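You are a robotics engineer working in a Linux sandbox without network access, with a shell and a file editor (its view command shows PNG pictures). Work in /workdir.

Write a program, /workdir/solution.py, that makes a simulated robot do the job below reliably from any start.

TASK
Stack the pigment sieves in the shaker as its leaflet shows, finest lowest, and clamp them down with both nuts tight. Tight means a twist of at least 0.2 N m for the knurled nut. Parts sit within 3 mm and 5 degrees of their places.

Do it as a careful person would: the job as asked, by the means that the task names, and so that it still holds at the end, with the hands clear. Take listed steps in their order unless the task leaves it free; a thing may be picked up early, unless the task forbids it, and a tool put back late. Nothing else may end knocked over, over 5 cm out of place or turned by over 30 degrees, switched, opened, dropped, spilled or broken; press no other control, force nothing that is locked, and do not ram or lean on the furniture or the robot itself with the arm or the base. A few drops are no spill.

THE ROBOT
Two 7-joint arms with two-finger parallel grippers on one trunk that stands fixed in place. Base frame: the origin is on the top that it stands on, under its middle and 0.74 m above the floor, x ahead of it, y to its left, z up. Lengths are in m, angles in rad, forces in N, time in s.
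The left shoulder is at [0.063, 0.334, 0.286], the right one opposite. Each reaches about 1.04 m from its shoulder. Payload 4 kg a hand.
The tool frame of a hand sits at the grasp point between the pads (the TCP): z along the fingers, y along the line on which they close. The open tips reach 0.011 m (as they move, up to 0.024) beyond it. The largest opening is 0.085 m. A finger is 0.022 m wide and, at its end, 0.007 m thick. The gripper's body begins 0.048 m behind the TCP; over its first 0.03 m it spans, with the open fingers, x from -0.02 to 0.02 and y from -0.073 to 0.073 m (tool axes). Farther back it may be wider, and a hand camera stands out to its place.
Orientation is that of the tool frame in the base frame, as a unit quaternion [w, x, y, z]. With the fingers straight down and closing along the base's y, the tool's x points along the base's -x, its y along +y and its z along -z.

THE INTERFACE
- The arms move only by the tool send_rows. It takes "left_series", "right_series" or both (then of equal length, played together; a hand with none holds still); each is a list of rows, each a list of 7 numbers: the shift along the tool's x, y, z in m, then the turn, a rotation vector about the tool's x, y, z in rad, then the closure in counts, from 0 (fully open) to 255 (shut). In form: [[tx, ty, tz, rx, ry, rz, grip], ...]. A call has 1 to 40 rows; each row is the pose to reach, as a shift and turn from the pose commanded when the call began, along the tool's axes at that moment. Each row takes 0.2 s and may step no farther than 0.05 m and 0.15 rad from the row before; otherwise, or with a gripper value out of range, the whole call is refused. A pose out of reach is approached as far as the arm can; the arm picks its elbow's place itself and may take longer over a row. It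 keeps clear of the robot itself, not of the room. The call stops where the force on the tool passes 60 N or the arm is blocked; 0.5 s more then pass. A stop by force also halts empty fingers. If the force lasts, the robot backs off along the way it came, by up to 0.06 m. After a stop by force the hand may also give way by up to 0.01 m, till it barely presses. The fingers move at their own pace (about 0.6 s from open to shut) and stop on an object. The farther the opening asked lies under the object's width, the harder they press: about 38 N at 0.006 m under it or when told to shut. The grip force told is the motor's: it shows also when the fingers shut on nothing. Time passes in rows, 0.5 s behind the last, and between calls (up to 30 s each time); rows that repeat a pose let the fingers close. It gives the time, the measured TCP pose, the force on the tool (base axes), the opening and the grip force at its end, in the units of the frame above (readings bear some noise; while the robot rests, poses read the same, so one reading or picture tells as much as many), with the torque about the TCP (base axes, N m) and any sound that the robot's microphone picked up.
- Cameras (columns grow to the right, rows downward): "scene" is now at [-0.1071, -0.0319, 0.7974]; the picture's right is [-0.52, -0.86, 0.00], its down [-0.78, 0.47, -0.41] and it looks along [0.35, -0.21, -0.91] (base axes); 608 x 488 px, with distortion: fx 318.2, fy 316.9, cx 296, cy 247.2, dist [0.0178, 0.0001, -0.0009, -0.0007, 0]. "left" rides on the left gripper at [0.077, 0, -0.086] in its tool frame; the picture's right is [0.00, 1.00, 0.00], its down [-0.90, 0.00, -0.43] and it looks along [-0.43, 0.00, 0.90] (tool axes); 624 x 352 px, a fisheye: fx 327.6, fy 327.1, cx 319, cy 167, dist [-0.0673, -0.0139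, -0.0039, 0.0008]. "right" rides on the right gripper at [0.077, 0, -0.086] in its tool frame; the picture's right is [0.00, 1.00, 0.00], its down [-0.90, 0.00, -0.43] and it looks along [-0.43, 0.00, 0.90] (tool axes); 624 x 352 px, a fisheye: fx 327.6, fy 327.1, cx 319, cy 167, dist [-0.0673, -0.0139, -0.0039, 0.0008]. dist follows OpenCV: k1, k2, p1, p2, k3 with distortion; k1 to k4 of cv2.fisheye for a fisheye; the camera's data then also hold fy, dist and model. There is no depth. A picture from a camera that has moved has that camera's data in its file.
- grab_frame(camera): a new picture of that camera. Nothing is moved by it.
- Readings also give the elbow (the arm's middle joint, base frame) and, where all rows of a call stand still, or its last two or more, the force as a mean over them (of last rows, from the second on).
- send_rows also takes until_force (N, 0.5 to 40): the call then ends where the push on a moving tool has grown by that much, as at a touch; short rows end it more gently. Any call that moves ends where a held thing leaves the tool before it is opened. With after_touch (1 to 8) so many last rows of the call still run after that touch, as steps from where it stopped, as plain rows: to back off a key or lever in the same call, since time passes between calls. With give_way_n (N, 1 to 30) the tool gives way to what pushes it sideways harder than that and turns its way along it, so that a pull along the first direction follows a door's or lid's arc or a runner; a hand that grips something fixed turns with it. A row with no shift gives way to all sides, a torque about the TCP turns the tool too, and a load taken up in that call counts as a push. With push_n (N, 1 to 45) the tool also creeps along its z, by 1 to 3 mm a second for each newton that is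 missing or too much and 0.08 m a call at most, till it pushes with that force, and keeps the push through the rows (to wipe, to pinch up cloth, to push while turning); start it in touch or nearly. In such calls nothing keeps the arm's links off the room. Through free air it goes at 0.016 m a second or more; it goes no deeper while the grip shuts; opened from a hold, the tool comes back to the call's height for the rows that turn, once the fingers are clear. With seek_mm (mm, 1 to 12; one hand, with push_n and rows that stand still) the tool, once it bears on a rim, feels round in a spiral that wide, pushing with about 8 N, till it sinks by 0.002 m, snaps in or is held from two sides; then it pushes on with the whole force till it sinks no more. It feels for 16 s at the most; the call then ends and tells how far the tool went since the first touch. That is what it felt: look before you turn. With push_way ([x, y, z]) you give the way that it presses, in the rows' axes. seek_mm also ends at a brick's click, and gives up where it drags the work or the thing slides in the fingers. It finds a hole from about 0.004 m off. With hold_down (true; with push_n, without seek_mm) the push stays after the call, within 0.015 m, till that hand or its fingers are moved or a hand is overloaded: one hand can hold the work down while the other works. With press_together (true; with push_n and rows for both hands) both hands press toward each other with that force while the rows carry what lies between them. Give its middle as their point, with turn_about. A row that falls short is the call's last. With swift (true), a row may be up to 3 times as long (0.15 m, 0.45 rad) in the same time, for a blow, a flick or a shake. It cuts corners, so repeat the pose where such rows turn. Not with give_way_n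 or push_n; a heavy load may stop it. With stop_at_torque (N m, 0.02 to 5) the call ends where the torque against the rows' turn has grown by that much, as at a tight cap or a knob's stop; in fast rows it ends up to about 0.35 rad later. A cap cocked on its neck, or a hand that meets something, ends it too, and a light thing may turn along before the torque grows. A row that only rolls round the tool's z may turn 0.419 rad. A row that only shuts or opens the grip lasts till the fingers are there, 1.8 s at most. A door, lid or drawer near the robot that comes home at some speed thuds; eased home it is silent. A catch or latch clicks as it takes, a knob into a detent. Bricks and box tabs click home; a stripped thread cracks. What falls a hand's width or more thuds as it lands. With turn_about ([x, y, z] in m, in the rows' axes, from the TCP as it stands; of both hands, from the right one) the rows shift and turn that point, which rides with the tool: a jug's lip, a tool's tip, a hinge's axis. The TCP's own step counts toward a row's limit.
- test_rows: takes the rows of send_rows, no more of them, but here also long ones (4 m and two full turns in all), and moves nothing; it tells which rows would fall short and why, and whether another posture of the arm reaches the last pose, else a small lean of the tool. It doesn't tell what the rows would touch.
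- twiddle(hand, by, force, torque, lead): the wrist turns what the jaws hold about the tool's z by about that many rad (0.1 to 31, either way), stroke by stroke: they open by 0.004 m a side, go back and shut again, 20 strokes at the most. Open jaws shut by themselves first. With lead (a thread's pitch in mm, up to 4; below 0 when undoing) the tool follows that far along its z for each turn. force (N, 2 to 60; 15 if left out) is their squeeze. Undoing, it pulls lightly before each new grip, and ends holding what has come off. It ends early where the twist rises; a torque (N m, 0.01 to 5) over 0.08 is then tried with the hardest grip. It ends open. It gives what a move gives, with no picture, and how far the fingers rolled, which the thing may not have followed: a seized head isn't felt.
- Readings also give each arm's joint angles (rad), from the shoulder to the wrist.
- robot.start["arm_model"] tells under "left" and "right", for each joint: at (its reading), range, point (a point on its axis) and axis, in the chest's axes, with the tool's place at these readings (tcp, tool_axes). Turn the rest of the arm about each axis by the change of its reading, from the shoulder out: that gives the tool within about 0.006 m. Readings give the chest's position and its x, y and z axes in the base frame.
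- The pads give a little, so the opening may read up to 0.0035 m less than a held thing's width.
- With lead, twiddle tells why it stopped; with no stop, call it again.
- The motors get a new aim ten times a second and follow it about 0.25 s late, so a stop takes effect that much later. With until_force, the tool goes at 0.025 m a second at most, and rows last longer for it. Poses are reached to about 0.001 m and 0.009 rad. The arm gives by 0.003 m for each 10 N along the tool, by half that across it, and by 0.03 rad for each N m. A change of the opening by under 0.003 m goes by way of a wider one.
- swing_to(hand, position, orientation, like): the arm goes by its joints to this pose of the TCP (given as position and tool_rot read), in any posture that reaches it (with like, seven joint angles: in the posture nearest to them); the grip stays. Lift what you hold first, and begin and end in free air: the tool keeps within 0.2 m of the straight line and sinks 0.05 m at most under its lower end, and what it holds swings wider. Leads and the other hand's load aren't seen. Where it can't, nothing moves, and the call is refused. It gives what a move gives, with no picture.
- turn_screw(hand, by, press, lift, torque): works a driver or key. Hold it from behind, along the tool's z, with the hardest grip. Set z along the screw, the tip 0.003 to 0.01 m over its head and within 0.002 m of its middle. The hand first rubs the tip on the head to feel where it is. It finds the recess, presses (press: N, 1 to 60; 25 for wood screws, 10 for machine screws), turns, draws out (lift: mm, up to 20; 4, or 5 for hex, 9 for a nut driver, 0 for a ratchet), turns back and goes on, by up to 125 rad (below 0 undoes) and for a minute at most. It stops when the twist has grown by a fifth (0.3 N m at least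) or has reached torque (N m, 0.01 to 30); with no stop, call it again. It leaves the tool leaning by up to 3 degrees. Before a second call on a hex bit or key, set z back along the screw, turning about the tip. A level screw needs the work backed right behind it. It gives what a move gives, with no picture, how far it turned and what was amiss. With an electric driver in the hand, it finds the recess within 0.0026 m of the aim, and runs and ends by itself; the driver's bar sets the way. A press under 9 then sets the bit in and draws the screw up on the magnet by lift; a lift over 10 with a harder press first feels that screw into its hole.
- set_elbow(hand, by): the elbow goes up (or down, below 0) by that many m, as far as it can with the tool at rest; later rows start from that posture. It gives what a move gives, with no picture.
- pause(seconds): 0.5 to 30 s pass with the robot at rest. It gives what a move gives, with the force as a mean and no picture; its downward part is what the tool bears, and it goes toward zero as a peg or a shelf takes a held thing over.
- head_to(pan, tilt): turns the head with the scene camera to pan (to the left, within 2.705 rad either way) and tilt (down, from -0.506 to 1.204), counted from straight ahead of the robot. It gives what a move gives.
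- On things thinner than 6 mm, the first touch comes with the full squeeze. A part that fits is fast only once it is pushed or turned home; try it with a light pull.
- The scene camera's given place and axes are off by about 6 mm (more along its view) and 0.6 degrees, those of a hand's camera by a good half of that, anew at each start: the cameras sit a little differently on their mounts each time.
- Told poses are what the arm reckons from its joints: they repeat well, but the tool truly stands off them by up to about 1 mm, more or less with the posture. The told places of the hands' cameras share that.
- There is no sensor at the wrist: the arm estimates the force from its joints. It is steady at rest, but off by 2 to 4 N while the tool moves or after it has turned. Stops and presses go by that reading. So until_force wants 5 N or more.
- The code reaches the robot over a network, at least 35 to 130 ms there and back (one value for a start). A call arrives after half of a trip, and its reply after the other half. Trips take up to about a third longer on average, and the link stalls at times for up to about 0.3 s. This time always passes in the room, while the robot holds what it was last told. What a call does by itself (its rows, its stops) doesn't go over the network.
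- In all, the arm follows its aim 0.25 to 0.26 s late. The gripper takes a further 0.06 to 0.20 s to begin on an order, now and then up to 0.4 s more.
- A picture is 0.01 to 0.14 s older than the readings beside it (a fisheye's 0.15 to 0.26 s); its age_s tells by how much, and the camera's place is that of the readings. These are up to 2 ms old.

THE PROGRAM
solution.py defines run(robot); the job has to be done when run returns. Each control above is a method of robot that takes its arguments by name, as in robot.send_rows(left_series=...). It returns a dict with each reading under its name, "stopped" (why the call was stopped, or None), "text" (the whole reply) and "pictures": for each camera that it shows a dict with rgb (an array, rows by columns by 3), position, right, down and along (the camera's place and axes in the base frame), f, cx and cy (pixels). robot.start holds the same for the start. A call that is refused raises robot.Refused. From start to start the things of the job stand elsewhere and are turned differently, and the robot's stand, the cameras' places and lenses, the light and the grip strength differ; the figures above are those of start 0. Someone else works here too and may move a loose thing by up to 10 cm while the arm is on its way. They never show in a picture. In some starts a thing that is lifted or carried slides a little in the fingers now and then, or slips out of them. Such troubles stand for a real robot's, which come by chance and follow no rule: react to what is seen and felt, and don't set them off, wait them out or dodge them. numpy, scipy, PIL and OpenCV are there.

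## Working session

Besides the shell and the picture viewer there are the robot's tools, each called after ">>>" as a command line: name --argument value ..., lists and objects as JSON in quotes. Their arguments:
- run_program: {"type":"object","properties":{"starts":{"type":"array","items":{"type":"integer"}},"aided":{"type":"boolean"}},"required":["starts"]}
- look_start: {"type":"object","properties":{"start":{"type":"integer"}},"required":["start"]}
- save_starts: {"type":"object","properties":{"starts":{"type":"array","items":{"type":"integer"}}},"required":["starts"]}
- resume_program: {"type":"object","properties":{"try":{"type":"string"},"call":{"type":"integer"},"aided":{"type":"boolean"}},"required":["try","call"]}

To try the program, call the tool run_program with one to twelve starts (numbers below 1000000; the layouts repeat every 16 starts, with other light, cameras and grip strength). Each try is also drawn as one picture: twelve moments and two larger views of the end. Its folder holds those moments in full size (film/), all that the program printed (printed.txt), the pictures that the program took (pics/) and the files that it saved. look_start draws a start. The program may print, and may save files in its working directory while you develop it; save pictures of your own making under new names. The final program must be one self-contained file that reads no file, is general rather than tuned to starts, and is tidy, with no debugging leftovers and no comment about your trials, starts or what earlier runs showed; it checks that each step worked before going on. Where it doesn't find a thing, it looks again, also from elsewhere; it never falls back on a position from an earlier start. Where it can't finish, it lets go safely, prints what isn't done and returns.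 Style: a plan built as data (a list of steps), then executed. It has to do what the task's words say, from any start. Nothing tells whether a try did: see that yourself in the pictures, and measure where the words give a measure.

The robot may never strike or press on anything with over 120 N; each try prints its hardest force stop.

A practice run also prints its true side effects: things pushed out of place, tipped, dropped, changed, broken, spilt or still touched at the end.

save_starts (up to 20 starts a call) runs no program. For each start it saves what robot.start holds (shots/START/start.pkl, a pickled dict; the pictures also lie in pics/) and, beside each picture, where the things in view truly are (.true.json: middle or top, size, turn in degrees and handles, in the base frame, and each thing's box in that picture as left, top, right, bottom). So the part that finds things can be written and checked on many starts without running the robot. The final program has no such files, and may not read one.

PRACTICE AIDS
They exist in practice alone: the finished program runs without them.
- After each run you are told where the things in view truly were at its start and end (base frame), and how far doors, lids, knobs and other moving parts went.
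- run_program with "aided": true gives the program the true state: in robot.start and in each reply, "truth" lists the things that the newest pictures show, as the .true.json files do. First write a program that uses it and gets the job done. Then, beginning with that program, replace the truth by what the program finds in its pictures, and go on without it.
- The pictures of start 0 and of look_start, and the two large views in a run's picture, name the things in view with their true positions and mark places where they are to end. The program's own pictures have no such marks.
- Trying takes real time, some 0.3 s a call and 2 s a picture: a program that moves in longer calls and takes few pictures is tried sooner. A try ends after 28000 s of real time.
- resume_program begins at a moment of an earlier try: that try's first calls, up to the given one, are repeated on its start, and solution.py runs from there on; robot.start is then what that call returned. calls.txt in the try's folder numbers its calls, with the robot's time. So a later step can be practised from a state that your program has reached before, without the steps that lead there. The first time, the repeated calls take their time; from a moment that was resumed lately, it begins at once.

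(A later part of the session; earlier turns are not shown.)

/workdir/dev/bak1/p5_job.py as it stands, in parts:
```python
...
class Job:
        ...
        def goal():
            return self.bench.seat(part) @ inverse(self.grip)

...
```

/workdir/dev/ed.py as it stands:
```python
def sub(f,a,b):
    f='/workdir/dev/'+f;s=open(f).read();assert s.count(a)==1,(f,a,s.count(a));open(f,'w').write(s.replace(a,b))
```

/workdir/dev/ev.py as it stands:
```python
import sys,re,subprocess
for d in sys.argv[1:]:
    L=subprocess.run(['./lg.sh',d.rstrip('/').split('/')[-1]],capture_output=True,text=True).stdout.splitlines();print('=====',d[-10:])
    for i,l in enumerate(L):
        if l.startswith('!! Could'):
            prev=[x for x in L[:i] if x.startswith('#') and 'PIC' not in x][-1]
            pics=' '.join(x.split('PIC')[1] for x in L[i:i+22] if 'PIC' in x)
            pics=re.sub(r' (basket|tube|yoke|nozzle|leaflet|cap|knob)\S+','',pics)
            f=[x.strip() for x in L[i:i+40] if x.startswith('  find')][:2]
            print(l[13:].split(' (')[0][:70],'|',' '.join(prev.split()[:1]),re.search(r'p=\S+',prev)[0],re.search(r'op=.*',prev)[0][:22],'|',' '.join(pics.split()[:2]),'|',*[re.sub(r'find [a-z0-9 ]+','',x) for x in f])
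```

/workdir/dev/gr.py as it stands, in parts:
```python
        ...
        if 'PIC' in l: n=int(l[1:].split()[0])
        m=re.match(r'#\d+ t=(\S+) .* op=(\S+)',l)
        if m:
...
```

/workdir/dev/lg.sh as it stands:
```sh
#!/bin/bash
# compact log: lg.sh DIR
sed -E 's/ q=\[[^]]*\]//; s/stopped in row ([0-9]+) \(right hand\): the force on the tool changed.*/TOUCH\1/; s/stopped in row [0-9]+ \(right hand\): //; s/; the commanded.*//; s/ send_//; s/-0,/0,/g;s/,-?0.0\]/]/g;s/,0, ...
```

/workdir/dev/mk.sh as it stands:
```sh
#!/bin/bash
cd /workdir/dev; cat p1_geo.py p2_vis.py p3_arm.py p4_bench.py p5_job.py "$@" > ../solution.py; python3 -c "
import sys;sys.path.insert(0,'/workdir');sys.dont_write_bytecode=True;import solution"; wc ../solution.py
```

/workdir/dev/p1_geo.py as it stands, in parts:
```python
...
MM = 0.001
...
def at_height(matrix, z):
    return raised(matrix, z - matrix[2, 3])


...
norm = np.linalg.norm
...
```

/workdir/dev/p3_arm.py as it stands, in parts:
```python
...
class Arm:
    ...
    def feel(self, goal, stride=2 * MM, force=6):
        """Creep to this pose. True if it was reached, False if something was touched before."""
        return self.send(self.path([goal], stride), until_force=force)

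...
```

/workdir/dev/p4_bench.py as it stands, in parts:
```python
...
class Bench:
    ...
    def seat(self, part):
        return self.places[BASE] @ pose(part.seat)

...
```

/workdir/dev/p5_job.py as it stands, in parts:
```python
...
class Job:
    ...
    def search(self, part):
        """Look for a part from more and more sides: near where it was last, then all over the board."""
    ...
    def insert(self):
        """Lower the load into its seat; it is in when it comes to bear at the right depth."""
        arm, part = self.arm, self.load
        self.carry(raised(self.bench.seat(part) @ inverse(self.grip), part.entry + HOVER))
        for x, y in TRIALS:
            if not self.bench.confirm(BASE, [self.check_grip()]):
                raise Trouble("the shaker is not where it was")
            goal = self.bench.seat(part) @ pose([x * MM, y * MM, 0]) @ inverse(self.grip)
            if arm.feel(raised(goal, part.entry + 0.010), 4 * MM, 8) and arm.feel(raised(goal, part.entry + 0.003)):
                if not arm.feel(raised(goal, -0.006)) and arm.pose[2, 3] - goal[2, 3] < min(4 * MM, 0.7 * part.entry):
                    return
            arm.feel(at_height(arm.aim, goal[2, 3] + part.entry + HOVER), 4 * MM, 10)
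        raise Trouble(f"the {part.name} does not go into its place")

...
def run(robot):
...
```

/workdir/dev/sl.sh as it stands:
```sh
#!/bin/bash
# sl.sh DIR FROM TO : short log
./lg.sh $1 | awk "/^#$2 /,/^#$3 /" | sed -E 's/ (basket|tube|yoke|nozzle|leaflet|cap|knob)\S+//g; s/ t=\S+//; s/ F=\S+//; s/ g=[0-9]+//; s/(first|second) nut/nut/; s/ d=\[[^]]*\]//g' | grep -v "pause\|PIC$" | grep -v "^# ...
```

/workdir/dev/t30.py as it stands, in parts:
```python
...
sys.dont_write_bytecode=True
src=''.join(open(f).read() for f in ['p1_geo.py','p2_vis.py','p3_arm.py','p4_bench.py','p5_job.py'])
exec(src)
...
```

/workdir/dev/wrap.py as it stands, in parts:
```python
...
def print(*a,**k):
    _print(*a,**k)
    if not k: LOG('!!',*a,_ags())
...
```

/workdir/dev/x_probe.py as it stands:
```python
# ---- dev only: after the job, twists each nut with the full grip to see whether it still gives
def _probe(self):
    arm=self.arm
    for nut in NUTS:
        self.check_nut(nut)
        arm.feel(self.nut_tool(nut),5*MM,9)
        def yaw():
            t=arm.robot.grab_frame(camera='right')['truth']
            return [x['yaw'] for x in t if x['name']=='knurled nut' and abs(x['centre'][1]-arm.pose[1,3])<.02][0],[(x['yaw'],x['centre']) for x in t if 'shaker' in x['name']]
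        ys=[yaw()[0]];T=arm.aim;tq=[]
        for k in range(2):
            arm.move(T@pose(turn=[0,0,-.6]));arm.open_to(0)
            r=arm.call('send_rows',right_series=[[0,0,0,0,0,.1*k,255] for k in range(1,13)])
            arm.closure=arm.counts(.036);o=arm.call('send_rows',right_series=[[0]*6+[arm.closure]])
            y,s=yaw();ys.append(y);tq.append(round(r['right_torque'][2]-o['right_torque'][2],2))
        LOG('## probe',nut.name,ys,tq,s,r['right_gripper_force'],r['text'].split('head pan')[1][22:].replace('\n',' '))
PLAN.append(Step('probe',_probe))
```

```bash
cd /workdir/dev && for r in 024_start15 024_start17 024_start20 025_start22 025_start23 025_start24; do echo $r; ./lg.sh $r | grep -A26 -m1 "== grasp 125" | grep -v pause | cut -c1-170 | grep -E "confirm|grip|PIC |TOUCH"; done
```

```text
024_start15
  confirm 125 um sieve True [322.0,-575.9,12.1]y112.0t2.8 (a=0.83 d=[0.1,-1.0]) (a=0.93 d=[-0.9,-1.0,-1.5,-4.3,0.9])
#59 t=130.1 [7, 8] p=[353.2,-563.6,65.6] F=[-1.2,1.1,0.9] op=30.0 g=0  TOUCH7
#64 PIC sieve[411,-567,26]y113t0
  confirm 125 um sieve False [322.0,-575.9,12.1]y112.0t2.8 (a=0.01 d=[-2.1,-1.1]) (a=0.02 d=[0.2,-6.3,-2.6,0.8,-0.3])
024_start17
  confirm 125 um sieve True [322.3,-575.1,12.1]y111.9t2.5 (a=0.82 d=[-0.2,-0.8]) (a=0.94 d=[-0.5,-0.7,-1.4,-3.3,-0.5])
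#56 PIC sieve[322,-576,79]y114t2
  grip [0.0,35.7,41.4]y180.0t180.0 (a=0.78 d=[0,0,0.9,0,0])
#59 PIC sieve[271,-331,94]y91t1
  grip [0.0,35.7,41.4]y180.0t180.0 (a=0.84 d=[0,0.2,0.8,0,0])
  confirm shaker True [270.8,-330.1,9.0]y90.0t0.0 (a=1.00 d=[-0.1,0.4])
#62 t=139.3 [9, 6] p=[307.4,-329.8,88.6] F=[-0.8,0.8,1.0] op=4.1 g=32  TOUCH9
024_start20
  confirm 125 um sieve True [322.7,-575.2,12.2]y111.8t2.8 (a=0.82 d=[0.2,-0.9]) (a=0.94 d=[-0.5,-1.4,-0.8,-4.9,-0.1])
#54 PIC sieve[323,-576,79]y114t2
  grip [0.0,35.7,42.5]y180.0t180.0 (a=0.79 d=[0,-0.1,1.6,0,0])
#60 PIC sieve[360,-363,27]y97t2
025_start22
  confirm 125 um sieve True [320.7,-574.3,9.0]y110.9t0.0 (a=0.83 d=[0.1,1.2]) (a=0.93 d=[0.8,-1.0,1.4,-1.8,-1.4])
#51 t=120.9 [7, 8] p=[354.7,-562.1,66.2] F=[0.2,-0.3,1.5] op=29.9 g=0  TOUCH7
#56 PIC sieve[385,-576,26]y113t0
  confirm 125 um sieve False [320.7,-574.3,9.0]y110.9t0.0 (a=0.03 d=[-1.8,-0.6]) (a=0.11 d=[-2.3,-0.7,-5.6,2.5,-8.2])
025_start23
  confirm 125 um sieve True [320.6,-574.8,9.0]y111.6t0.0 (a=0.83 d=[0.4,0.3]) (a=0.97 d=[0.4,-0.7,0.5,-1.8,-1.1])
#49 t=113.2 [7, 8] p=[354.2,-562.2,65.9] F=[-0.4,-0.9,0.7] op=30.1 g=0  TOUCH6
#54 PIC sieve[368,-540,26]y127t0
  confirm 125 um sieve False [320.6,-574.8,9.0]y111.6t0.0 (a=0.02 d=[-0.2,0.9]) (a=0.04 d=[-2.0,3.1,-1.5,1.9,-9.4])
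025_start24
  confirm 125 um sieve True [321.1,-574.9,9.0]y111.9t0.0 (a=0.89 d=[-0.3,0.2])
#76 PIC sieve[321,-575,84]y112t0
  grip [-0.0,35.7,37.0]y180.0t180.0 (a=0.97 d=[0,-0.1,0.1,0,0])
#79 PIC sieve[271,-330,94]y89t0
  grip [-0.0,35.7,37.0]y180.0t180.0 (a=0.98 d=[0,-0.3,-0.4,0,0])
  confirm shaker True [271.5,-329.7,9.0]y90.1t0.0 (a=1.00 d=[0.5,1.0,0,0,0,0.1])
#82 t=165.7 [9, 6] p=[307.5,-329.1,84.5] F=[2.0,-0.4,2.2] op=3.8 g=19  TOUCH8
#86 PIC pan[271,-329,38]y94t0 sieve[271,-329,64]y90t0
```

```bash
cd /workdir/dev && python3 ev.py ../runs/026_start{33,35,36,37,38,40,41} | cut -c1-250; ./lg.sh 026_start33 | grep -n "base\[" | cut -c1-200
```

```text
===== 26_start33
fit the 500 um sieve: injected drop.  | #100 p=[397.6,-372.1,104.2] op=13.9 g=0   | sieve[361,-440,33]y105t14 | [365.0,-442.3,16.2]y1.4t14.6 [0.49, 0.5, 0.52, 0.89]
fit the clamp bar: injected drop.  | #188 p=[395.4,-330.1,245.1] op=38.9 g=0   | bar[420,-330,23]y86t0 | [421.0,-330.1,19.0]y86.5t0.0 [0.36, 0.47, 0.98]
screw on the second nut: injected drop.  | #273 p=[360.6,-270.5,188.8] op=35.7 g=0   | nut[360,-271,17]y-91t0 | [360.3,-270.9,9.0]y-0.1t0.0 [0.63, 0.64, 0.7, 1.0]
screw on the second nut: the second nut does not sit right in the fing | #302 p=[270.3,-270.0,204.6] op=25.2 g=21   | pan[270,-327,38]y91t0 sieve[271,-326,64]y92t0 | [269.8,-266.0,176.5]y-0.2t0.0 [0.68, 0.75, 0.85, 0.86]
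recover: it slipped out of the fingers.  | #305 p=[272.0,-269.7,239.1] op=0.0 g=17  the held  | pan[270,-327,38]y91t0 sieve[271,-326,64]y92t0 | [269.8,-266.0,176.5]y-0.2t0.0 [0.68, 0.75, 0.85, 0.86]
screw on the second nut: the hand is not rid of the second nut.  | #305 p=[272.0,-269.7,239.1] op=0.0 g=17  the held  | pan[270,-327,38]y91t0 sieve[271,-326,64]y92t0 | [269.8,-266.0,176.5]y-0.2t0.0 [0.68, 0.75, 0.85, 0.86]
===== 26_start35
fit the 125 um sieve: injected drop.  | #61 p=[373.5,-460.5,104.3] op=14.0 g=0   | sieve[334,-525,26]y103t0 | [333.9,-525.4,9.0]y0.3t0.0 [0.95]
screw on the second nut: the fingers missed the second nut.  | #246 p=[391.6,-185.8,35.8] op=40.0 g=0   | nut[401,-271,17]y-97t0 | [401.6,-270.2,9.0]y0.0t0.0 [0.65, 0.72, 0.85, 1.0]
screw on the second nut: the fingers met something.  | #266 p=[400.7,-271.1,41.4] op=40.5 g=1  TOUCH5 |  | [360.5,-234.9,25.3]y1.2t154.7 [0.59, 0.61, 0.63, 0.75]
screw on the second nut: the fingers met something.  | #274 p=[402.7,-270.7,41.6] op=40.5 g=0  TOUCH5 | nut[402,-271,52]y-97t1 | [360.5,-234.9,25.3]y1.2t154.7 [0.59, 0.61, 0.63, 0.75]
screw on the second nut: injected drop.  | #287 p=[361.3,-270.8,111.0] op=35.1 g=0   | nut[362,-240,20]y-93t48 | [360.5,-234.9,25.3]y1.2t154.7 [0.59, 0.61, 0.63, 0.75] [360.2,-235.0,24.8]y1.3t159.4 [0.66, 0.67, 0.68, 0.69]
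screw on the second nut: the fingers missed the second nut.  | #345 p=[365.6,-236.4,49.7] op=40.5 g=0   | nut[363,-248,17]y-99t0 | [363.0,-247.8,9.0]y-0.0t0.0 [0.62, 0.64, 0.75, 1.0]
===== 26_start36
fit the cover: it slipped out of the fingers.  | #143 p=[338.6,-576.0,87.0] op=0.0 g=18  the held  | cover[245,-576,26]y90t0 | [244.4,-575.4,9.0]y0.2t0.0 [1.0]
fit the clamp bar: injected drop.  | #189 p=[394.6,-329.8,244.8] op=37.6 g=0   | bar[417,-331,23]y90t0 | [417.1,-330.7,19.0]y90.1t0.0 [0.62, 0.64, 0.98]
screw on the first nut: it slipped out of the fingers.  | #235 p=[360.3,-389.2,215.1] op=0.0 g=19  the held  | nut[383,-382,17]y-132t180 | [383.6,-381.7,24.0]y0.0t180.0 [0.67, 0.86, 0.87, 1.0] [390.7,-464.7,21.7]y177.4t90.0 [0.84, 0.85, 0.94, 0.95]
screw on the second nut: injected drop.  | #342 p=[360.5,-270.4,111.2] op=35.5 g=0   | nut[358,-271,17]y-90t0 | [358.6,-271.0,9.0]y0.1t0.0 [0.57, 0.6, 0.72, 1.0]
===== 26_start37
fit the clamp bar: injected drop.  | #166 p=[416.0,-330.8,176.5] op=37.6 g=0   | bar[415,-330,23]y92t0 | [415.2,-330.0,19.0]y91.6t0.0 [0.41, 0.59, 0.99]
screw on the first nut: injected drop.  | #212 p=[361.2,-389.8,80.8] op=35.7 g=0   | nut[368,-409,17]y-89t0 | [368.5,-408.9,9.0]y-0.0t0.0 [0.58, 0.64, 0.74, 1.0]
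===== 26_start38
fit the 1000 um sieve: injected drop.  | #119 p=[392.7,-296.9,105.4] op=14.1 g=0   | sieve[353,-235,28]y84t3 | [351.6,-236.4,10.0]y-0.0t4.9 [0.77, 0.94]
fit the clamp bar: injected drop.  | #186 p=[416.4,-330.1,245.0] op=38.4 g=0   | bar[415,-331,23]y90t0 | [415.1,-331.1,19.0]y90.3t0.0 [0.58, 0.64, 0.99]
screw on the second nut: injected drop.  | #271 p=[361.8,-270.4,136.1] op=35.2 g=0   | nut[360,-271,17]y-90t0 | [360.1,-271.2,9.0]y0.0t0.0 [0.66, 0.68, 0.7, 1.0]
===== 26_start40
fit the 250 um sieve: injected drop.  | #78 p=[397.3,-306.1,104.7] op=14.1 g=0   | sieve[367,-230,26]y85t0 | [367.7,-230.2,9.0]y-1.1t0.0 [0.88]
screw on the first nut: injected drop.  | #205 p=[359.9,-390.5,151.5] op=35.5 g=0   | nut[361,-391,17]y-89t0 | [360.6,-391.1,9.0]y-0.1t0.0 [0.59, 0.62, 0.73, 0.99] [347.8,-335.8,24.0]y-0.1t180.0 [0.65, 0.69, 0.89, 1.0]
screw on the first nut: it slipped out of the fingers.  | #227 p=[360.8,-390.3,225.4] op=0.0 g=24  the held  | nut[348,-335,17]y113t180 | [347.8,-335.8,24.0]y-0.1t180.0 [0.65, 0.69, 0.89, 1.0] [391.6,-462.4,21.7]y178.4t90.0 [0.65, 0.83, 0.85, 0.89]
===== 26_start41
fit the 250 um sieve: the fingers missed the 250 um sieve.  | #74 p=[296.1,-198.8,46.5] op=30.1 g=0   | sieve[244,-93,26]y78t0 | [244.1,-93.1,9.0]y-1.1t0.0 [0.95]
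fit the 250 um sieve: injected drop.  | #99 p=[396.1,-149.0,104.0] op=14.7 g=0   | sieve[399,-117,42]y73t35 | [391.0,-116.0,15.7]y-0.5t19.0 [0.58, 0.67, 0.69, 0.7]
fit the 250 um sieve: the fingers met something.  | #115 p=[402.0,-88.8,94.9] op=30.4 g=0  TOUCH5 | sieve[401,-118,41]y74t32 sieve[334,-89,26]y68t0 | [398.6,-113.8,9.0]y-0.6t0.0 [0.92]
fit the 250 um sieve: the fingers met something.  | #122 p=[391.1,-99.2,94.4] op=30.4 g=0  TOUCH6 | pan[270,-330,38]y90t0 sieve[399,-114,26]y75t0 | [398.6,-113.8,9.0]y-0.6t0.0 [0.92]
fit the clamp bar: injected drop.  | #238 p=[415.5,-330.9,240.1] op=38.5 g=0   |  | [415.9,-330.6,19.0]y89.8t0.0 [0.59, 0.64, 0.98]
screw on the first nut: injected drop.  | #284 p=[359.8,-390.4,151.9] op=35.3 g=0   | nut[360,-390,17]y-90t0 | [359.5,-389.5,9.0]y0.0t0.0 [0.63, 0.64, 0.76, 1.0]
364:#261 PIC nut[271,-391,179]y11t0 base[271,-331,94]y90t0
419:#303 PIC sieve[270,-330,64]y91t0 sieve[270,-331,90]y90t0 sieve[271,-331,116]y91t0 bar[271,-330,166]y90t0 nut[271,-390,179]y12t0 nut[270,-270,184]y-96t0 base[270,-330,94]y91t0
429:#310 PIC pan[270,-327,38]y91t0 sieve[271,-326,64]y92t0 sieve[271,-326,90]y91t0 sieve[271,-325,116]y91t0 sieve[270,-325,142]y91t0 cover[271,-325,169]y91t0 bar[270,-326,166]y90t0 nut[271,-387,179]y1
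448:#326 PIC pan[270,-326,38]y91t0 sieve[271,-326,64]y91t0 cover[271,-324,169]y91t0 bar[271,-326,166]y90t0 nut[271,-386,179]y12t0 nut[270,-266,181]y109t0 base[270,-326,94]y91t0
457:#333 PIC pan[270,-326,38]y92t0 sieve[271,-325,90]y91t0 bar[271,-325,166]y90t0 nut[270,-266,178]y-7t0 base[271,-326,94]y91t0
526:#386 PIC pan[271,-327,37]y91t0 sieve[272,-326,63]y91t0 sieve[272,-326,89]y91t0 sieve[272,-326,115]y91t0 sieve[271,-326,141]y91t0 cover[272,-326,168]y90t0 bar[272,-327,165]y90t0 nut[270,-266,177]y-
```

```bash
cd /workdir/dev && ./sl.sh 026_start33 290 312 | grep -v pause | cut -c1-230; echo; ./sl.sh 026_start35 258 286 | grep -v pause | cut -c1-200
```

```text
#294 PIC nut[360,-271,51]y-91t1
  grip [-0.0,-0.0,27.0]y-90.0t180.0 (a=1.00) (a=1.00)
#297 PIC nut[272,-271,207]y-91t1
  grip [-0.0,-0.0,27.0]y-90.0t180.0 (a=0.73) (a=0.83)
#300 [6, 6] p=[271.0,-270.2,204.9] op=25.5  TOUCH5
#301 [6, 10] p=[270.3,-270.0,204.6] op=25.2  TOUCH3
#303 PIC sieve[270,-330,64]y91t0 sieve[270,-331,90]y90t0 sieve[271,-331,116]y91t0 bar[271,-330,166]y90t0 nut[271,-390,179]y12t0 nut[270,-270,184]y-96t
!! Could not screw on the nut: the second nut does not sit right in the fingers. (a=0.67) (a=0.98)
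#305 [18] p=[272.0,-269.7,239.1] op=0.0  the held thing left the tool
!! Could not recover: it slipped out of the fingers. 
!! Could not screw on the nut: the hand is not rid of the second nut. 
#310 PIC pan[270,-327,38]y91t0 sieve[271,-326,64]y92t0 sieve[271,-326,90]y91t0 sieve[271,-325,116]y91t0 sieve[270,-325,142]y91t0 cover[271,-325,169]y9

  find nut [401.6,-270.2,9.0]y0.0t0.0 [0.65, 0.72, 0.85, 1.0]
== grasp nut [0.0,0.0]y0.0t0.0 [0.0,0.0,27.0]y-90.0t180.0 -> [271.5,-270.4,176.5]y90.0t0.0
  confirm nut True [401.3,-270.6,9.0]y90.0t0.0 (a=1.00)
#266 [5, 6] p=[400.7,-271.1,41.4] op=40.5  TOUCH5
!! Could not screw on the nut: the fingers met something. 
== grasp nut [0.0,0.0]y45.0t0.0 [0.0,0.0,27.0]y-90.0t180.0 -> [271.5,-270.4,176.5]y90.0t0.0
  confirm nut True [401.9,-270.6,9.0]y90.0t0.0 (a=0.95)
#274 [5, 6] p=[402.7,-270.7,41.6] op=40.5  TOUCH5
!! Could not screw on the nut: the fingers met something. 
== grasp nut [0.0,0.0]y-45.0t0.0 [0.0,0.0,27.0]y-90.0t180.0 -> [271.5,-270.4,176.5]y90.0t0.0
  confirm nut True [401.6,-270.0,9.0]y90.0t0.0 (a=1.00)
#286 PIC nut[402,-271,52]y-97t1
```

```bash
cd /workdir/dev && ./lg.sh 026_start33 | sed -n '/^#298 /,/^#305 /p' | cut -c1-200; cat > q5.py <<'E'
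import sys,re,subprocess,collections
res=collections.defaultdict(list)
for d in sys.argv[1:]:
    L=subprocess.run(['./lg.sh',d.rstrip('/').split('/')[-1]],capture_output=True,text=True).stdout.splitlines()
    name=None;gz=None;armed=False
    for i,l in enumerate(L):
        m=re.match(r'== grasp (.*?) \[.*-> \[[^,]+,[^,]+,([^\]]+)\]',l)
        if m: name,sz=m[1],float(m[2]);armed=False
        m=re.match(r'  grip \[[^,]+,[^,]+,([^\]]+)\]\S*t180',l)
        if m: gz=float(m[1]);armed=L[i+1].startswith('  confirm shaker')
        if l.startswith('!!'): armed=False
        if armed and 'TOUCH' in l:
            z=float(re.search(r'p=\[[^,]+,[^,]+,([^\]]+)\]',l)[1]);res[name].append(round(z-gz-sz,1));armed=False
for k,v in res.items(): print(k,sorted(v))
E
python3 q5.py ../runs/02[456]_*
```

```text
#298 t=639.8 [3, 8] p=[271.4,-270.6,215.4] F=[-0.8,0.8,-0.2] op=25.5 g=21  
#299 t=641.2 [4, 6] p=[270.6,-269.9,208.4] F=[0.6,0.6,-0.6] op=25.5 g=21  
#300 t=642.7 [6, 6] p=[271.0,-270.2,204.9] F=[-0.7,0.1,-0.9] op=25.5 g=21  TOUCH5
#301 t=643.8 [6, 10] p=[270.3,-270.0,204.6] F=[-0.9,0.7,0.9] op=25.2 g=20  TOUCH3
#302 t=645.0 pause [0.6] p=[270.3,-270.0,204.6] F=[-1.2,0.5,1.3] op=25.2 g=21  
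#303 PIC sieve[270,-330,64]y91t0 sieve[270,-331,90]y90t0 sieve[271,-331,116]y91t0 bar[271,-330,166]y90t0 nut[271,-390,179]y12t0 nut[270,-270,184]y-96t0 base[270,-330,94]y91t0
!! Could not screw on the second nut: the second nut does not sit right in the fingers. (a=0.67 d=[0,-0.1,-0.7,0,0]) (a=0.98 d=[4.0,-0.2,-4.9,-0.1,2.0])
#304 t=645.9 [1] p=[270.3,-270.0,204.6] F=[-1.3,0.5,1.2] op=25.2 g=21  
#305 t=647.5 [18] p=[272.0,-269.7,239.1] F=[1.3,-1.3,2.9] op=0.0 g=17  the held thing left the tool
catch pan [-1.4, -1.0, -0.9, -0.5, -0.4, -0.2, -0.2, -0.1, -0.1, -0.1, -0.1, 0.1, 0.2, 0.2, 0.2, 0.2, 0.2, 0.3, 0.3, 0.4, 0.4, 0.4, 0.5, 0.7, 16.3]
125 um sieve [-0.6, -0.4, -0.2, -0.2, -0.1, 0.0, 0.0, 0.0, 0.0, 0.0, 0.1, 0.2, 0.2, 0.3, 0.3, 0.4, 0.4, 0.5, 0.5, 0.7, 0.8, 1.4, 2.0, 2.4, 8.0]
250 um sieve [-1.0, -0.9, -0.6, -0.5, -0.5, -0.3, -0.3, -0.3, -0.2, -0.2, -0.1, -0.1, 0.0, 0.0, 0.1, 0.1, 0.2, 0.3, 0.4, 0.4, 0.5, 0.6, 0.6, 0.6]
500 um sieve [-0.4, -0.4, -0.3, -0.3, -0.3, -0.3, -0.2, -0.2, -0.2, -0.2, -0.2, -0.1, 0.0, 0.2, 0.2, 0.3, 0.4, 0.5, 0.5, 0.5, 0.5, 0.6, 0.8, 0.8, 8.0, 8.2]
1000 um sieve [-0.7, -0.6, -0.6, -0.6, -0.5, -0.5, -0.4, -0.3, -0.3, -0.3, -0.2, -0.2, -0.2, -0.1, 0.0, 0.0, 0.0, 0.1, 0.1, 0.1, 0.2, 0.3, 0.8]
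cover [-0.3, -0.2, -0.2, -0.1, 0.0, 0.0, 0.0, 0.1, 0.1, 0.1, 0.1, 0.1, 0.2, 0.2, 0.2, 0.2, 0.4, 0.4, 0.4, 0.5, 0.9, 1.2]
clamp bar [-0.3, -0.3, -0.2, -0.2, -0.1, 0.0, 0.0, 0.0, 0.1, 0.1, 0.1, 0.1, 0.1, 0.1, 0.2, 0.2, 0.4, 0.4, 0.4, 0.4, 0.7]
first nut [-1.0, -0.4, -0.3, -0.3, -0.3, -0.1, 0.1, 0.1, 0.2, 0.2, 0.2, 0.3, 0.4, 0.5, 0.5, 0.6, 0.7, 0.8, 1.0, 1.1, 2.3, 2.5, 2.8, 3.0, 4.0, 4.1, 4.2, 4.2, 4.9]
second nut [-1.2, -0.3, -0.2, -0.1, -0.1, 0.3, 0.4, 0.4, 0.6, 0.6, 0.7, 0.7, 0.7, 0.7, 0.8, 1.0, 1.0, 1.4]
```

```bash
cd /workdir/dev && for r in ../runs/01[4-6]_* ../runs/02[456]_*; do echo $(basename $r) $(python3 q5.py $r | grep nut | tr '\n' ' '); done | grep -E " [2-9]\.|\[[2-9]\.|1\.[2-9]"
```

```text
016_start10 first nut [0.3] second nut [1.3]
025_start28 first nut [0.4, 2.3, 2.5, 2.8, 3.0, 4.0, 4.1, 4.2, 4.2, 4.9] second nut [-1.2]
026_start33 first nut [-0.3] second nut [1.4]Traceback (most recent call last):
  File "/workdir/dev/q5.py", line 13, in <module>
    z=float(re.search(r'p=\[[^,]+,[^,]+,([^\]]+)\]',l)[1]);res[name].append(round(z-gz-sz,1));armed=False
                                                                                       ^^
NameError: name 'sz' is not defined. Did you mean: 'gz'?
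Traceback (most recent call last):
  File "/workdir/dev/q5.py", line 13, in <module>
    z=float(re.search(r'p=\[[^,]+,[^,]+,([^\]]+)\]',l)[1]);res[name].append(round(z-gz-sz,1));armed=False
                                                                                       ^^
NameError: name 'sz' is not defined. Did you mean: 'gz'?
Traceback (most recent call last):
  File "/workdir/dev/q5.py", line 13, in <module>
    z=float(re.search(r'p=\[[^,]+,[^,]+,([^\]]+)\]',l)[1]);res[name].append(round(z-gz-sz,1));armed=False
                                                                                       ^^
NameError: name 'sz' is not defined. Did you mean: 'gz'?
Traceback (most recent call last):
  File "/workdir/dev/q5.py", line 13, in <module>
    z=float(re.search(r'p=\[[^,]+,[^,]+,([^\]]+)\]',l)[1]);res[name].append(round(z-gz-sz,1));armed=False
                                                                                       ^^
NameError: name 'sz' is not defined. Did you mean: 'gz'?
Traceback (most recent call last):
  File "/workdir/dev/q5.py", line 13, in <module>
    z=float(re.search(r'p=\[[^,]+,[^,]+,([^\]]+)\]',l)[1]);res[name].append(round(z-gz-sz,1));armed=False
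                                                                                       ^^
NameError: name 'sz' is not defined. Did you mean: 'gz'?
Traceback (most recent call last):
  File "/workdir/dev/q5.py", line 13, in <module>
    z=float(re.search(r'p=\[[^,]+,[^,]+,([^\]]+)\]',l)[1]);res[name].append(round(z-gz-sz,1));armed=False
                                                                                       ^^
NameError: name 'sz' is not defined. Did you mean: 'gz'?
Traceback (most recent call last):
  File "/workdir/dev/q5.py", line 13, in <module>
    z=float(re.search(r'p=\[[^,]+,[^,]+,([^\]]+)\]',l)[1]);res[name].append(round(z-gz-sz,1));armed=False
                                                                                       ^^
NameError: name 'sz' is not defined. Did you mean: 'gz'?
Traceback (most recent call last):
  File "/workdir/dev/q5.py", line 13, in <module>
    z=float(re.search(r'p=\[[^,]+,[^,]+,([^\]]+)\]',l)[1]);res[name].append(round(z-gz-sz,1));armed=False
                                                                                       ^^
NameError: name 'sz' is not defined. Did you mean: 'gz'?
Traceback (most recent call last):
  File "/workdir/dev/q5.py", line 13, in <module>
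    z=float(re.search(r'p=\[[^,]+,[^,]+,([^\]]+)\]',l)[1]);res[name].append(round(z-gz-sz,1));armed=False
                                                                                       ^^
NameError: name 'sz' is not defined. Did you mean: 'gz'?
Traceback (most recent call last):
  File "/workdir/dev/q5.py", line 13, in <module>
    z=float(re.search(r'p=\[[^,]+,[^,]+,([^\]]+)\]',l)[1]);res[name].append(round(z-gz-sz,1));armed=False
                                                                                       ^^
NameError: name 'sz' is not defined. Did you mean: 'gz'?
Traceback (most recent call last):
  File "/workdir/dev/q5.py", line 13, in <module>
    z=float(re.search(r'p=\[[^,]+,[^,]+,([^\]]+)\]',l)[1]);res[name].append(round(z-gz-sz,1));armed=False
                                                                                       ^^
NameError: name 'sz' is not defined. Did you mean: 'gz'?
Traceback (most recent call last):
  File "/workdir/dev/q5.py", line 13, in <module>
    z=float(re.search(r'p=\[[^,]+,[^,]+,([^\]]+)\]',l)[1]);res[name].append(round(z-gz-sz,1));armed=False
                                                                                       ^^
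NameError: name 'sz' is not defined. Did you mean: 'gz'?
Traceback (most recent call last):
  File "/workdir/dev/q5.py", line 13, in <module>
    z=float(re.search(r'p=\[[^,]+,[^,]+,([^\]]+)\]',l)[1]);res[name].append(round(z-gz-sz,1));armed=False
                                                                                       ^^
NameError: name 'sz' is not defined. Did you mean: 'gz'?
```

```bash
cd /workdir/dev && python3 - <<'E'
from ed import sub
sub('p5_job.py','''"""Lower the load into its seat; it is in when it comes to bear at the right depth."""''','''"""Lower the load into its seat. It is in when it bears at the right depth, or holds against a light pull."""''')
sub('p5_job.py','''min(4 * MM, 0.7 * part.entry):
                    return
''','''min(4 * MM, 0.8 * part.entry):
                    return
                if not arm.feel(at_height(arm.aim, goal[2, 3] + part.entry + 0.010), force=8):
                    return
''')
E
cat > q6.py <<'E'
import sys,re,subprocess,collections,numpy as np
res=collections.defaultdict(list)
for d in sys.argv[1:]:
    if d.endswith('026_start34'): continue
    L=subprocess.run(['./lg.sh',d.rstrip('/').split('/')[-1]],capture_output=True,text=True).stdout.splitlines()
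    name=None;sh=None
    for i,l in enumerate(L[:-1]):
        m=re.match(r'== grasp (.*?) \[',l)
        if m: name=m[1].replace('first ','').replace('second ','')
        if not name: continue
        A=[float(x) for x in re.findall(r'a=([0-9.]+)',l)]
        if l.startswith('  grip'):
            res['grip2 '+name if L[i+1].startswith('  confirm shaker') else 'grip1 '+name].append(A[0] if len(A)==1 else min(A))
            op=[x for x in L[i-3:i] if 'op=' in x][-1];res['width '+name].append(float(re.search(r'op=(\S+)',op)[1]))
        m=re.match(r'  confirm (.*?) (True|False) \[([^\]]+)\]y(\S+)t(\S+)',l)
        if m and A:
            n=m[1].replace('first ','').replace('second ','');p=np.array([float(x) for x in m[3].split(',')])
            if n=='shaker':
                res['shaker'].append(A[0]);sh=p;shy=np.radians(float(m[4]))
            elif L[i-1].startswith('  confirm shaker'):
                res['seatA '+n].append(max(A))
                off=p[:2]-sh[:2]
                if n=='nut': off=off-(60 if 'second' in m[1] else -60)*np.array([np.cos(shy),np.sin(shy)])
                res['seatOff '+n].append(-round(float(np.linalg.norm(off)),1))
            else: res['appr '+n].append(max(A))
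for k in sorted(res):
    v=sorted(res[k]);print(f'{k:24}',len(v),v[:7],'med',v[len(v)//2],'max',v[-1])
E
python3 q6.py ../runs/02[456]_*
```

```text
appr 1000 um sieve       27 [0.9, 0.91, 0.91, 0.91, 0.92, 0.92, 0.92] med 0.93 max 0.95
appr 125 um sieve        35 [0.02, 0.04, 0.11, 0.88, 0.89, 0.89, 0.89] med 0.94 max 1.0
appr 250 um sieve        34 [0.0, 0.6, 0.78, 0.79, 0.84, 0.85, 0.88] med 0.93 max 0.99
appr 500 um sieve        35 [0.04, 0.21, 0.21, 0.24, 0.24, 0.24, 0.87] med 0.9 max 0.98
appr catch pan           35 [0.39, 0.61, 0.71, 0.99, 1.0, 1.0, 1.0] med 1.0 max 1.0
appr clamp bar           40 [0.29, 0.94, 0.94, 0.94, 0.94, 0.94, 0.95] med 0.99 max 1.0
appr cover               29 [0.14, 1.0, 1.0, 1.0, 1.0, 1.0, 1.0] med 1.0 max 1.0
appr nut                 117 [0.0, 0.0, 0.0, 0.06, 0.17, 0.22, 0.51] med 1.0 max 1.0
grip1 1000 um sieve      25 [0.75, 0.76, 0.8, 0.85, 0.85, 0.87, 0.88] med 0.92 max 1.0
grip1 125 um sieve       28 [0.78, 0.79, 0.8, 0.83, 0.84, 0.87, 0.9] med 0.96 max 1.0
grip1 250 um sieve       28 [0.65, 0.72, 0.73, 0.75, 0.75, 0.76, 0.78] med 0.91 max 1.0
grip1 500 um sieve       28 [0.75, 0.77, 0.88, 0.93, 0.95, 0.96, 0.96] med 0.99 max 1.0
grip1 catch pan          29 [0.47, 0.85, 0.86, 0.87, 0.87, 0.87, 0.87] med 0.93 max 1.0
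grip1 clamp bar          32 [0.68, 0.71, 0.72, 0.75, 0.8, 0.87, 0.91] med 0.96 max 1.0
grip1 cover              27 [0.9, 0.93, 0.97, 0.97, 0.97, 0.97, 0.97] med 1.0 max 1.0
grip1 nut                84 [0.27, 0.32, 0.36, 0.38, 0.49, 0.55, 0.61] med 1.0 max 1.0
grip2 1000 um sieve      23 [0.74, 0.75, 0.75, 0.75, 0.76, 0.76, 0.76] med 0.78 max 0.94
grip2 125 um sieve       25 [0.58, 0.72, 0.8, 0.83, 0.84, 0.86, 0.87] med 0.93 max 0.99
grip2 250 um sieve       24 [0.68, 0.72, 0.72, 0.72, 0.73, 0.73, 0.75] med 0.79 max 0.96
grip2 500 um sieve       26 [0.66, 0.66, 0.67, 0.72, 0.72, 0.74, 0.77] med 0.86 max 0.94
grip2 catch pan          25 [0.88, 0.89, 0.93, 0.94, 0.94, 0.95, 0.95] med 0.98 max 1.0
grip2 clamp bar          21 [0.92, 0.93, 0.93, 0.93, 0.94, 0.94, 0.94] med 0.95 max 1.0
grip2 cover              23 [0.61, 0.62, 0.62, 0.64, 0.68, 0.75, 0.75] med 0.86 max 0.95
grip2 nut                57 [0.65, 0.67, 0.67, 0.67, 0.68, 0.68, 0.68] med 0.74 max 0.94
seatA 1000 um sieve      23 [0.9, 0.91, 0.91, 0.91, 0.91, 0.91, 0.91] med 0.92 max 0.96
seatA 125 um sieve       24 [0.81, 0.82, 0.84, 0.87, 0.87, 0.88, 0.88] med 0.89 max 0.99
seatA 250 um sieve       24 [0.8, 0.83, 0.85, 0.85, 0.86, 0.86, 0.86] med 0.87 max 0.92
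seatA 500 um sieve       24 [0.88, 0.88, 0.89, 0.9, 0.91, 0.91, 0.92] med 0.93 max 0.97
seatA catch pan          24 [0.99, 0.99, 0.99, 0.99, 0.99, 0.99, 0.99] med 1.0 max 1.0
seatA clamp bar          40 [0.97, 0.97, 1.0, 1.0, 1.0, 1.0, 1.0] med 1.0 max 1.0
seatA cover              23 [0.92, 0.96, 0.99, 0.99, 0.99, 0.99, 0.99] med 1.0 max 1.0
seatA nut                402 [0.88, 0.88, 0.88, 0.88, 0.88, 0.88, 0.88] med 0.96 max 1.0
seatOff 1000 um sieve    23 [-1.2, -1.0, -0.8, -0.8, -0.7, -0.7, -0.6] med -0.5 max -0.1
seatOff 125 um sieve     24 [-2.1, -1.6, -1.3, -1.3, -1.2, -1.2, -1.2] med -0.7 max -0.1
seatOff 250 um sieve     24 [-1.3, -1.1, -0.8, -0.8, -0.7, -0.6, -0.6] med -0.4 max -0.1
seatOff 500 um sieve     24 [-3.3, -1.6, -1.0, -0.9, -0.9, -0.9, -0.8] med -0.6 max -0.0
seatOff catch pan        24 [-0.9, -0.9, -0.9, -0.8, -0.7, -0.7, -0.5] med -0.4 max -0.0
seatOff clamp bar        40 [-1.3, -1.1, -1.1, -1.1, -1.0, -1.0, -1.0] med -0.7 max -0.1
seatOff cover            23 [-1.2, -0.9, -0.8, -0.8, -0.7, -0.7, -0.6] med -0.4 max -0.1
seatOff nut              402 [-2.3, -2.2, -2.1, -2.1, -2.1, -2.0, -2.0] med -1.0 max -0.1
shaker                   808 [0.97, 0.98, 0.98, 1.0, 1.0, 1.0, 1.0] med 1.0 max 1.0
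width 1000 um sieve      48 [3.8, 3.8, 3.8, 3.8, 3.8, 3.8, 3.8] med 4.0 max 4.6
width 125 um sieve       53 [3.8, 3.8, 3.8, 3.8, 3.8, 3.8, 3.8] med 4.0 max 4.5
width 250 um sieve       52 [3.8, 3.8, 3.8, 3.8, 3.8, 3.8, 3.8] med 4.0 max 4.6
width 500 um sieve       54 [3.8, 3.8, 3.8, 3.8, 3.8, 3.8, 3.8] med 4.0 max 4.5
width catch pan          54 [3.8, 3.8, 3.8, 3.8, 3.8, 3.8, 3.8] med 4.0 max 4.6
width clamp bar          53 [27.9, 27.9, 27.9, 27.9, 27.9, 27.9, 27.9] med 28.1 max 28.2
width cover              50 [13.9, 13.9, 14.0, 14.0, 14.0, 14.0, 14.0] med 14.0 max 14.1
width nut                141 [14.8, 15.2, 15.2, 15.2, 23.4, 23.4, 23.4] med 25.5 max 25.7
```

```bash
cd /workdir/dev && echo "NUTS[0].entry=-0.0005" > x_pull.py && ./mk.sh wrap.py x_pull.py x_probe.py; df -h /workdir | tail -1
```

```text
 1343  7797 66394 ../solution.py
/dev/vda        252G  5.7G   76G   7% /
```

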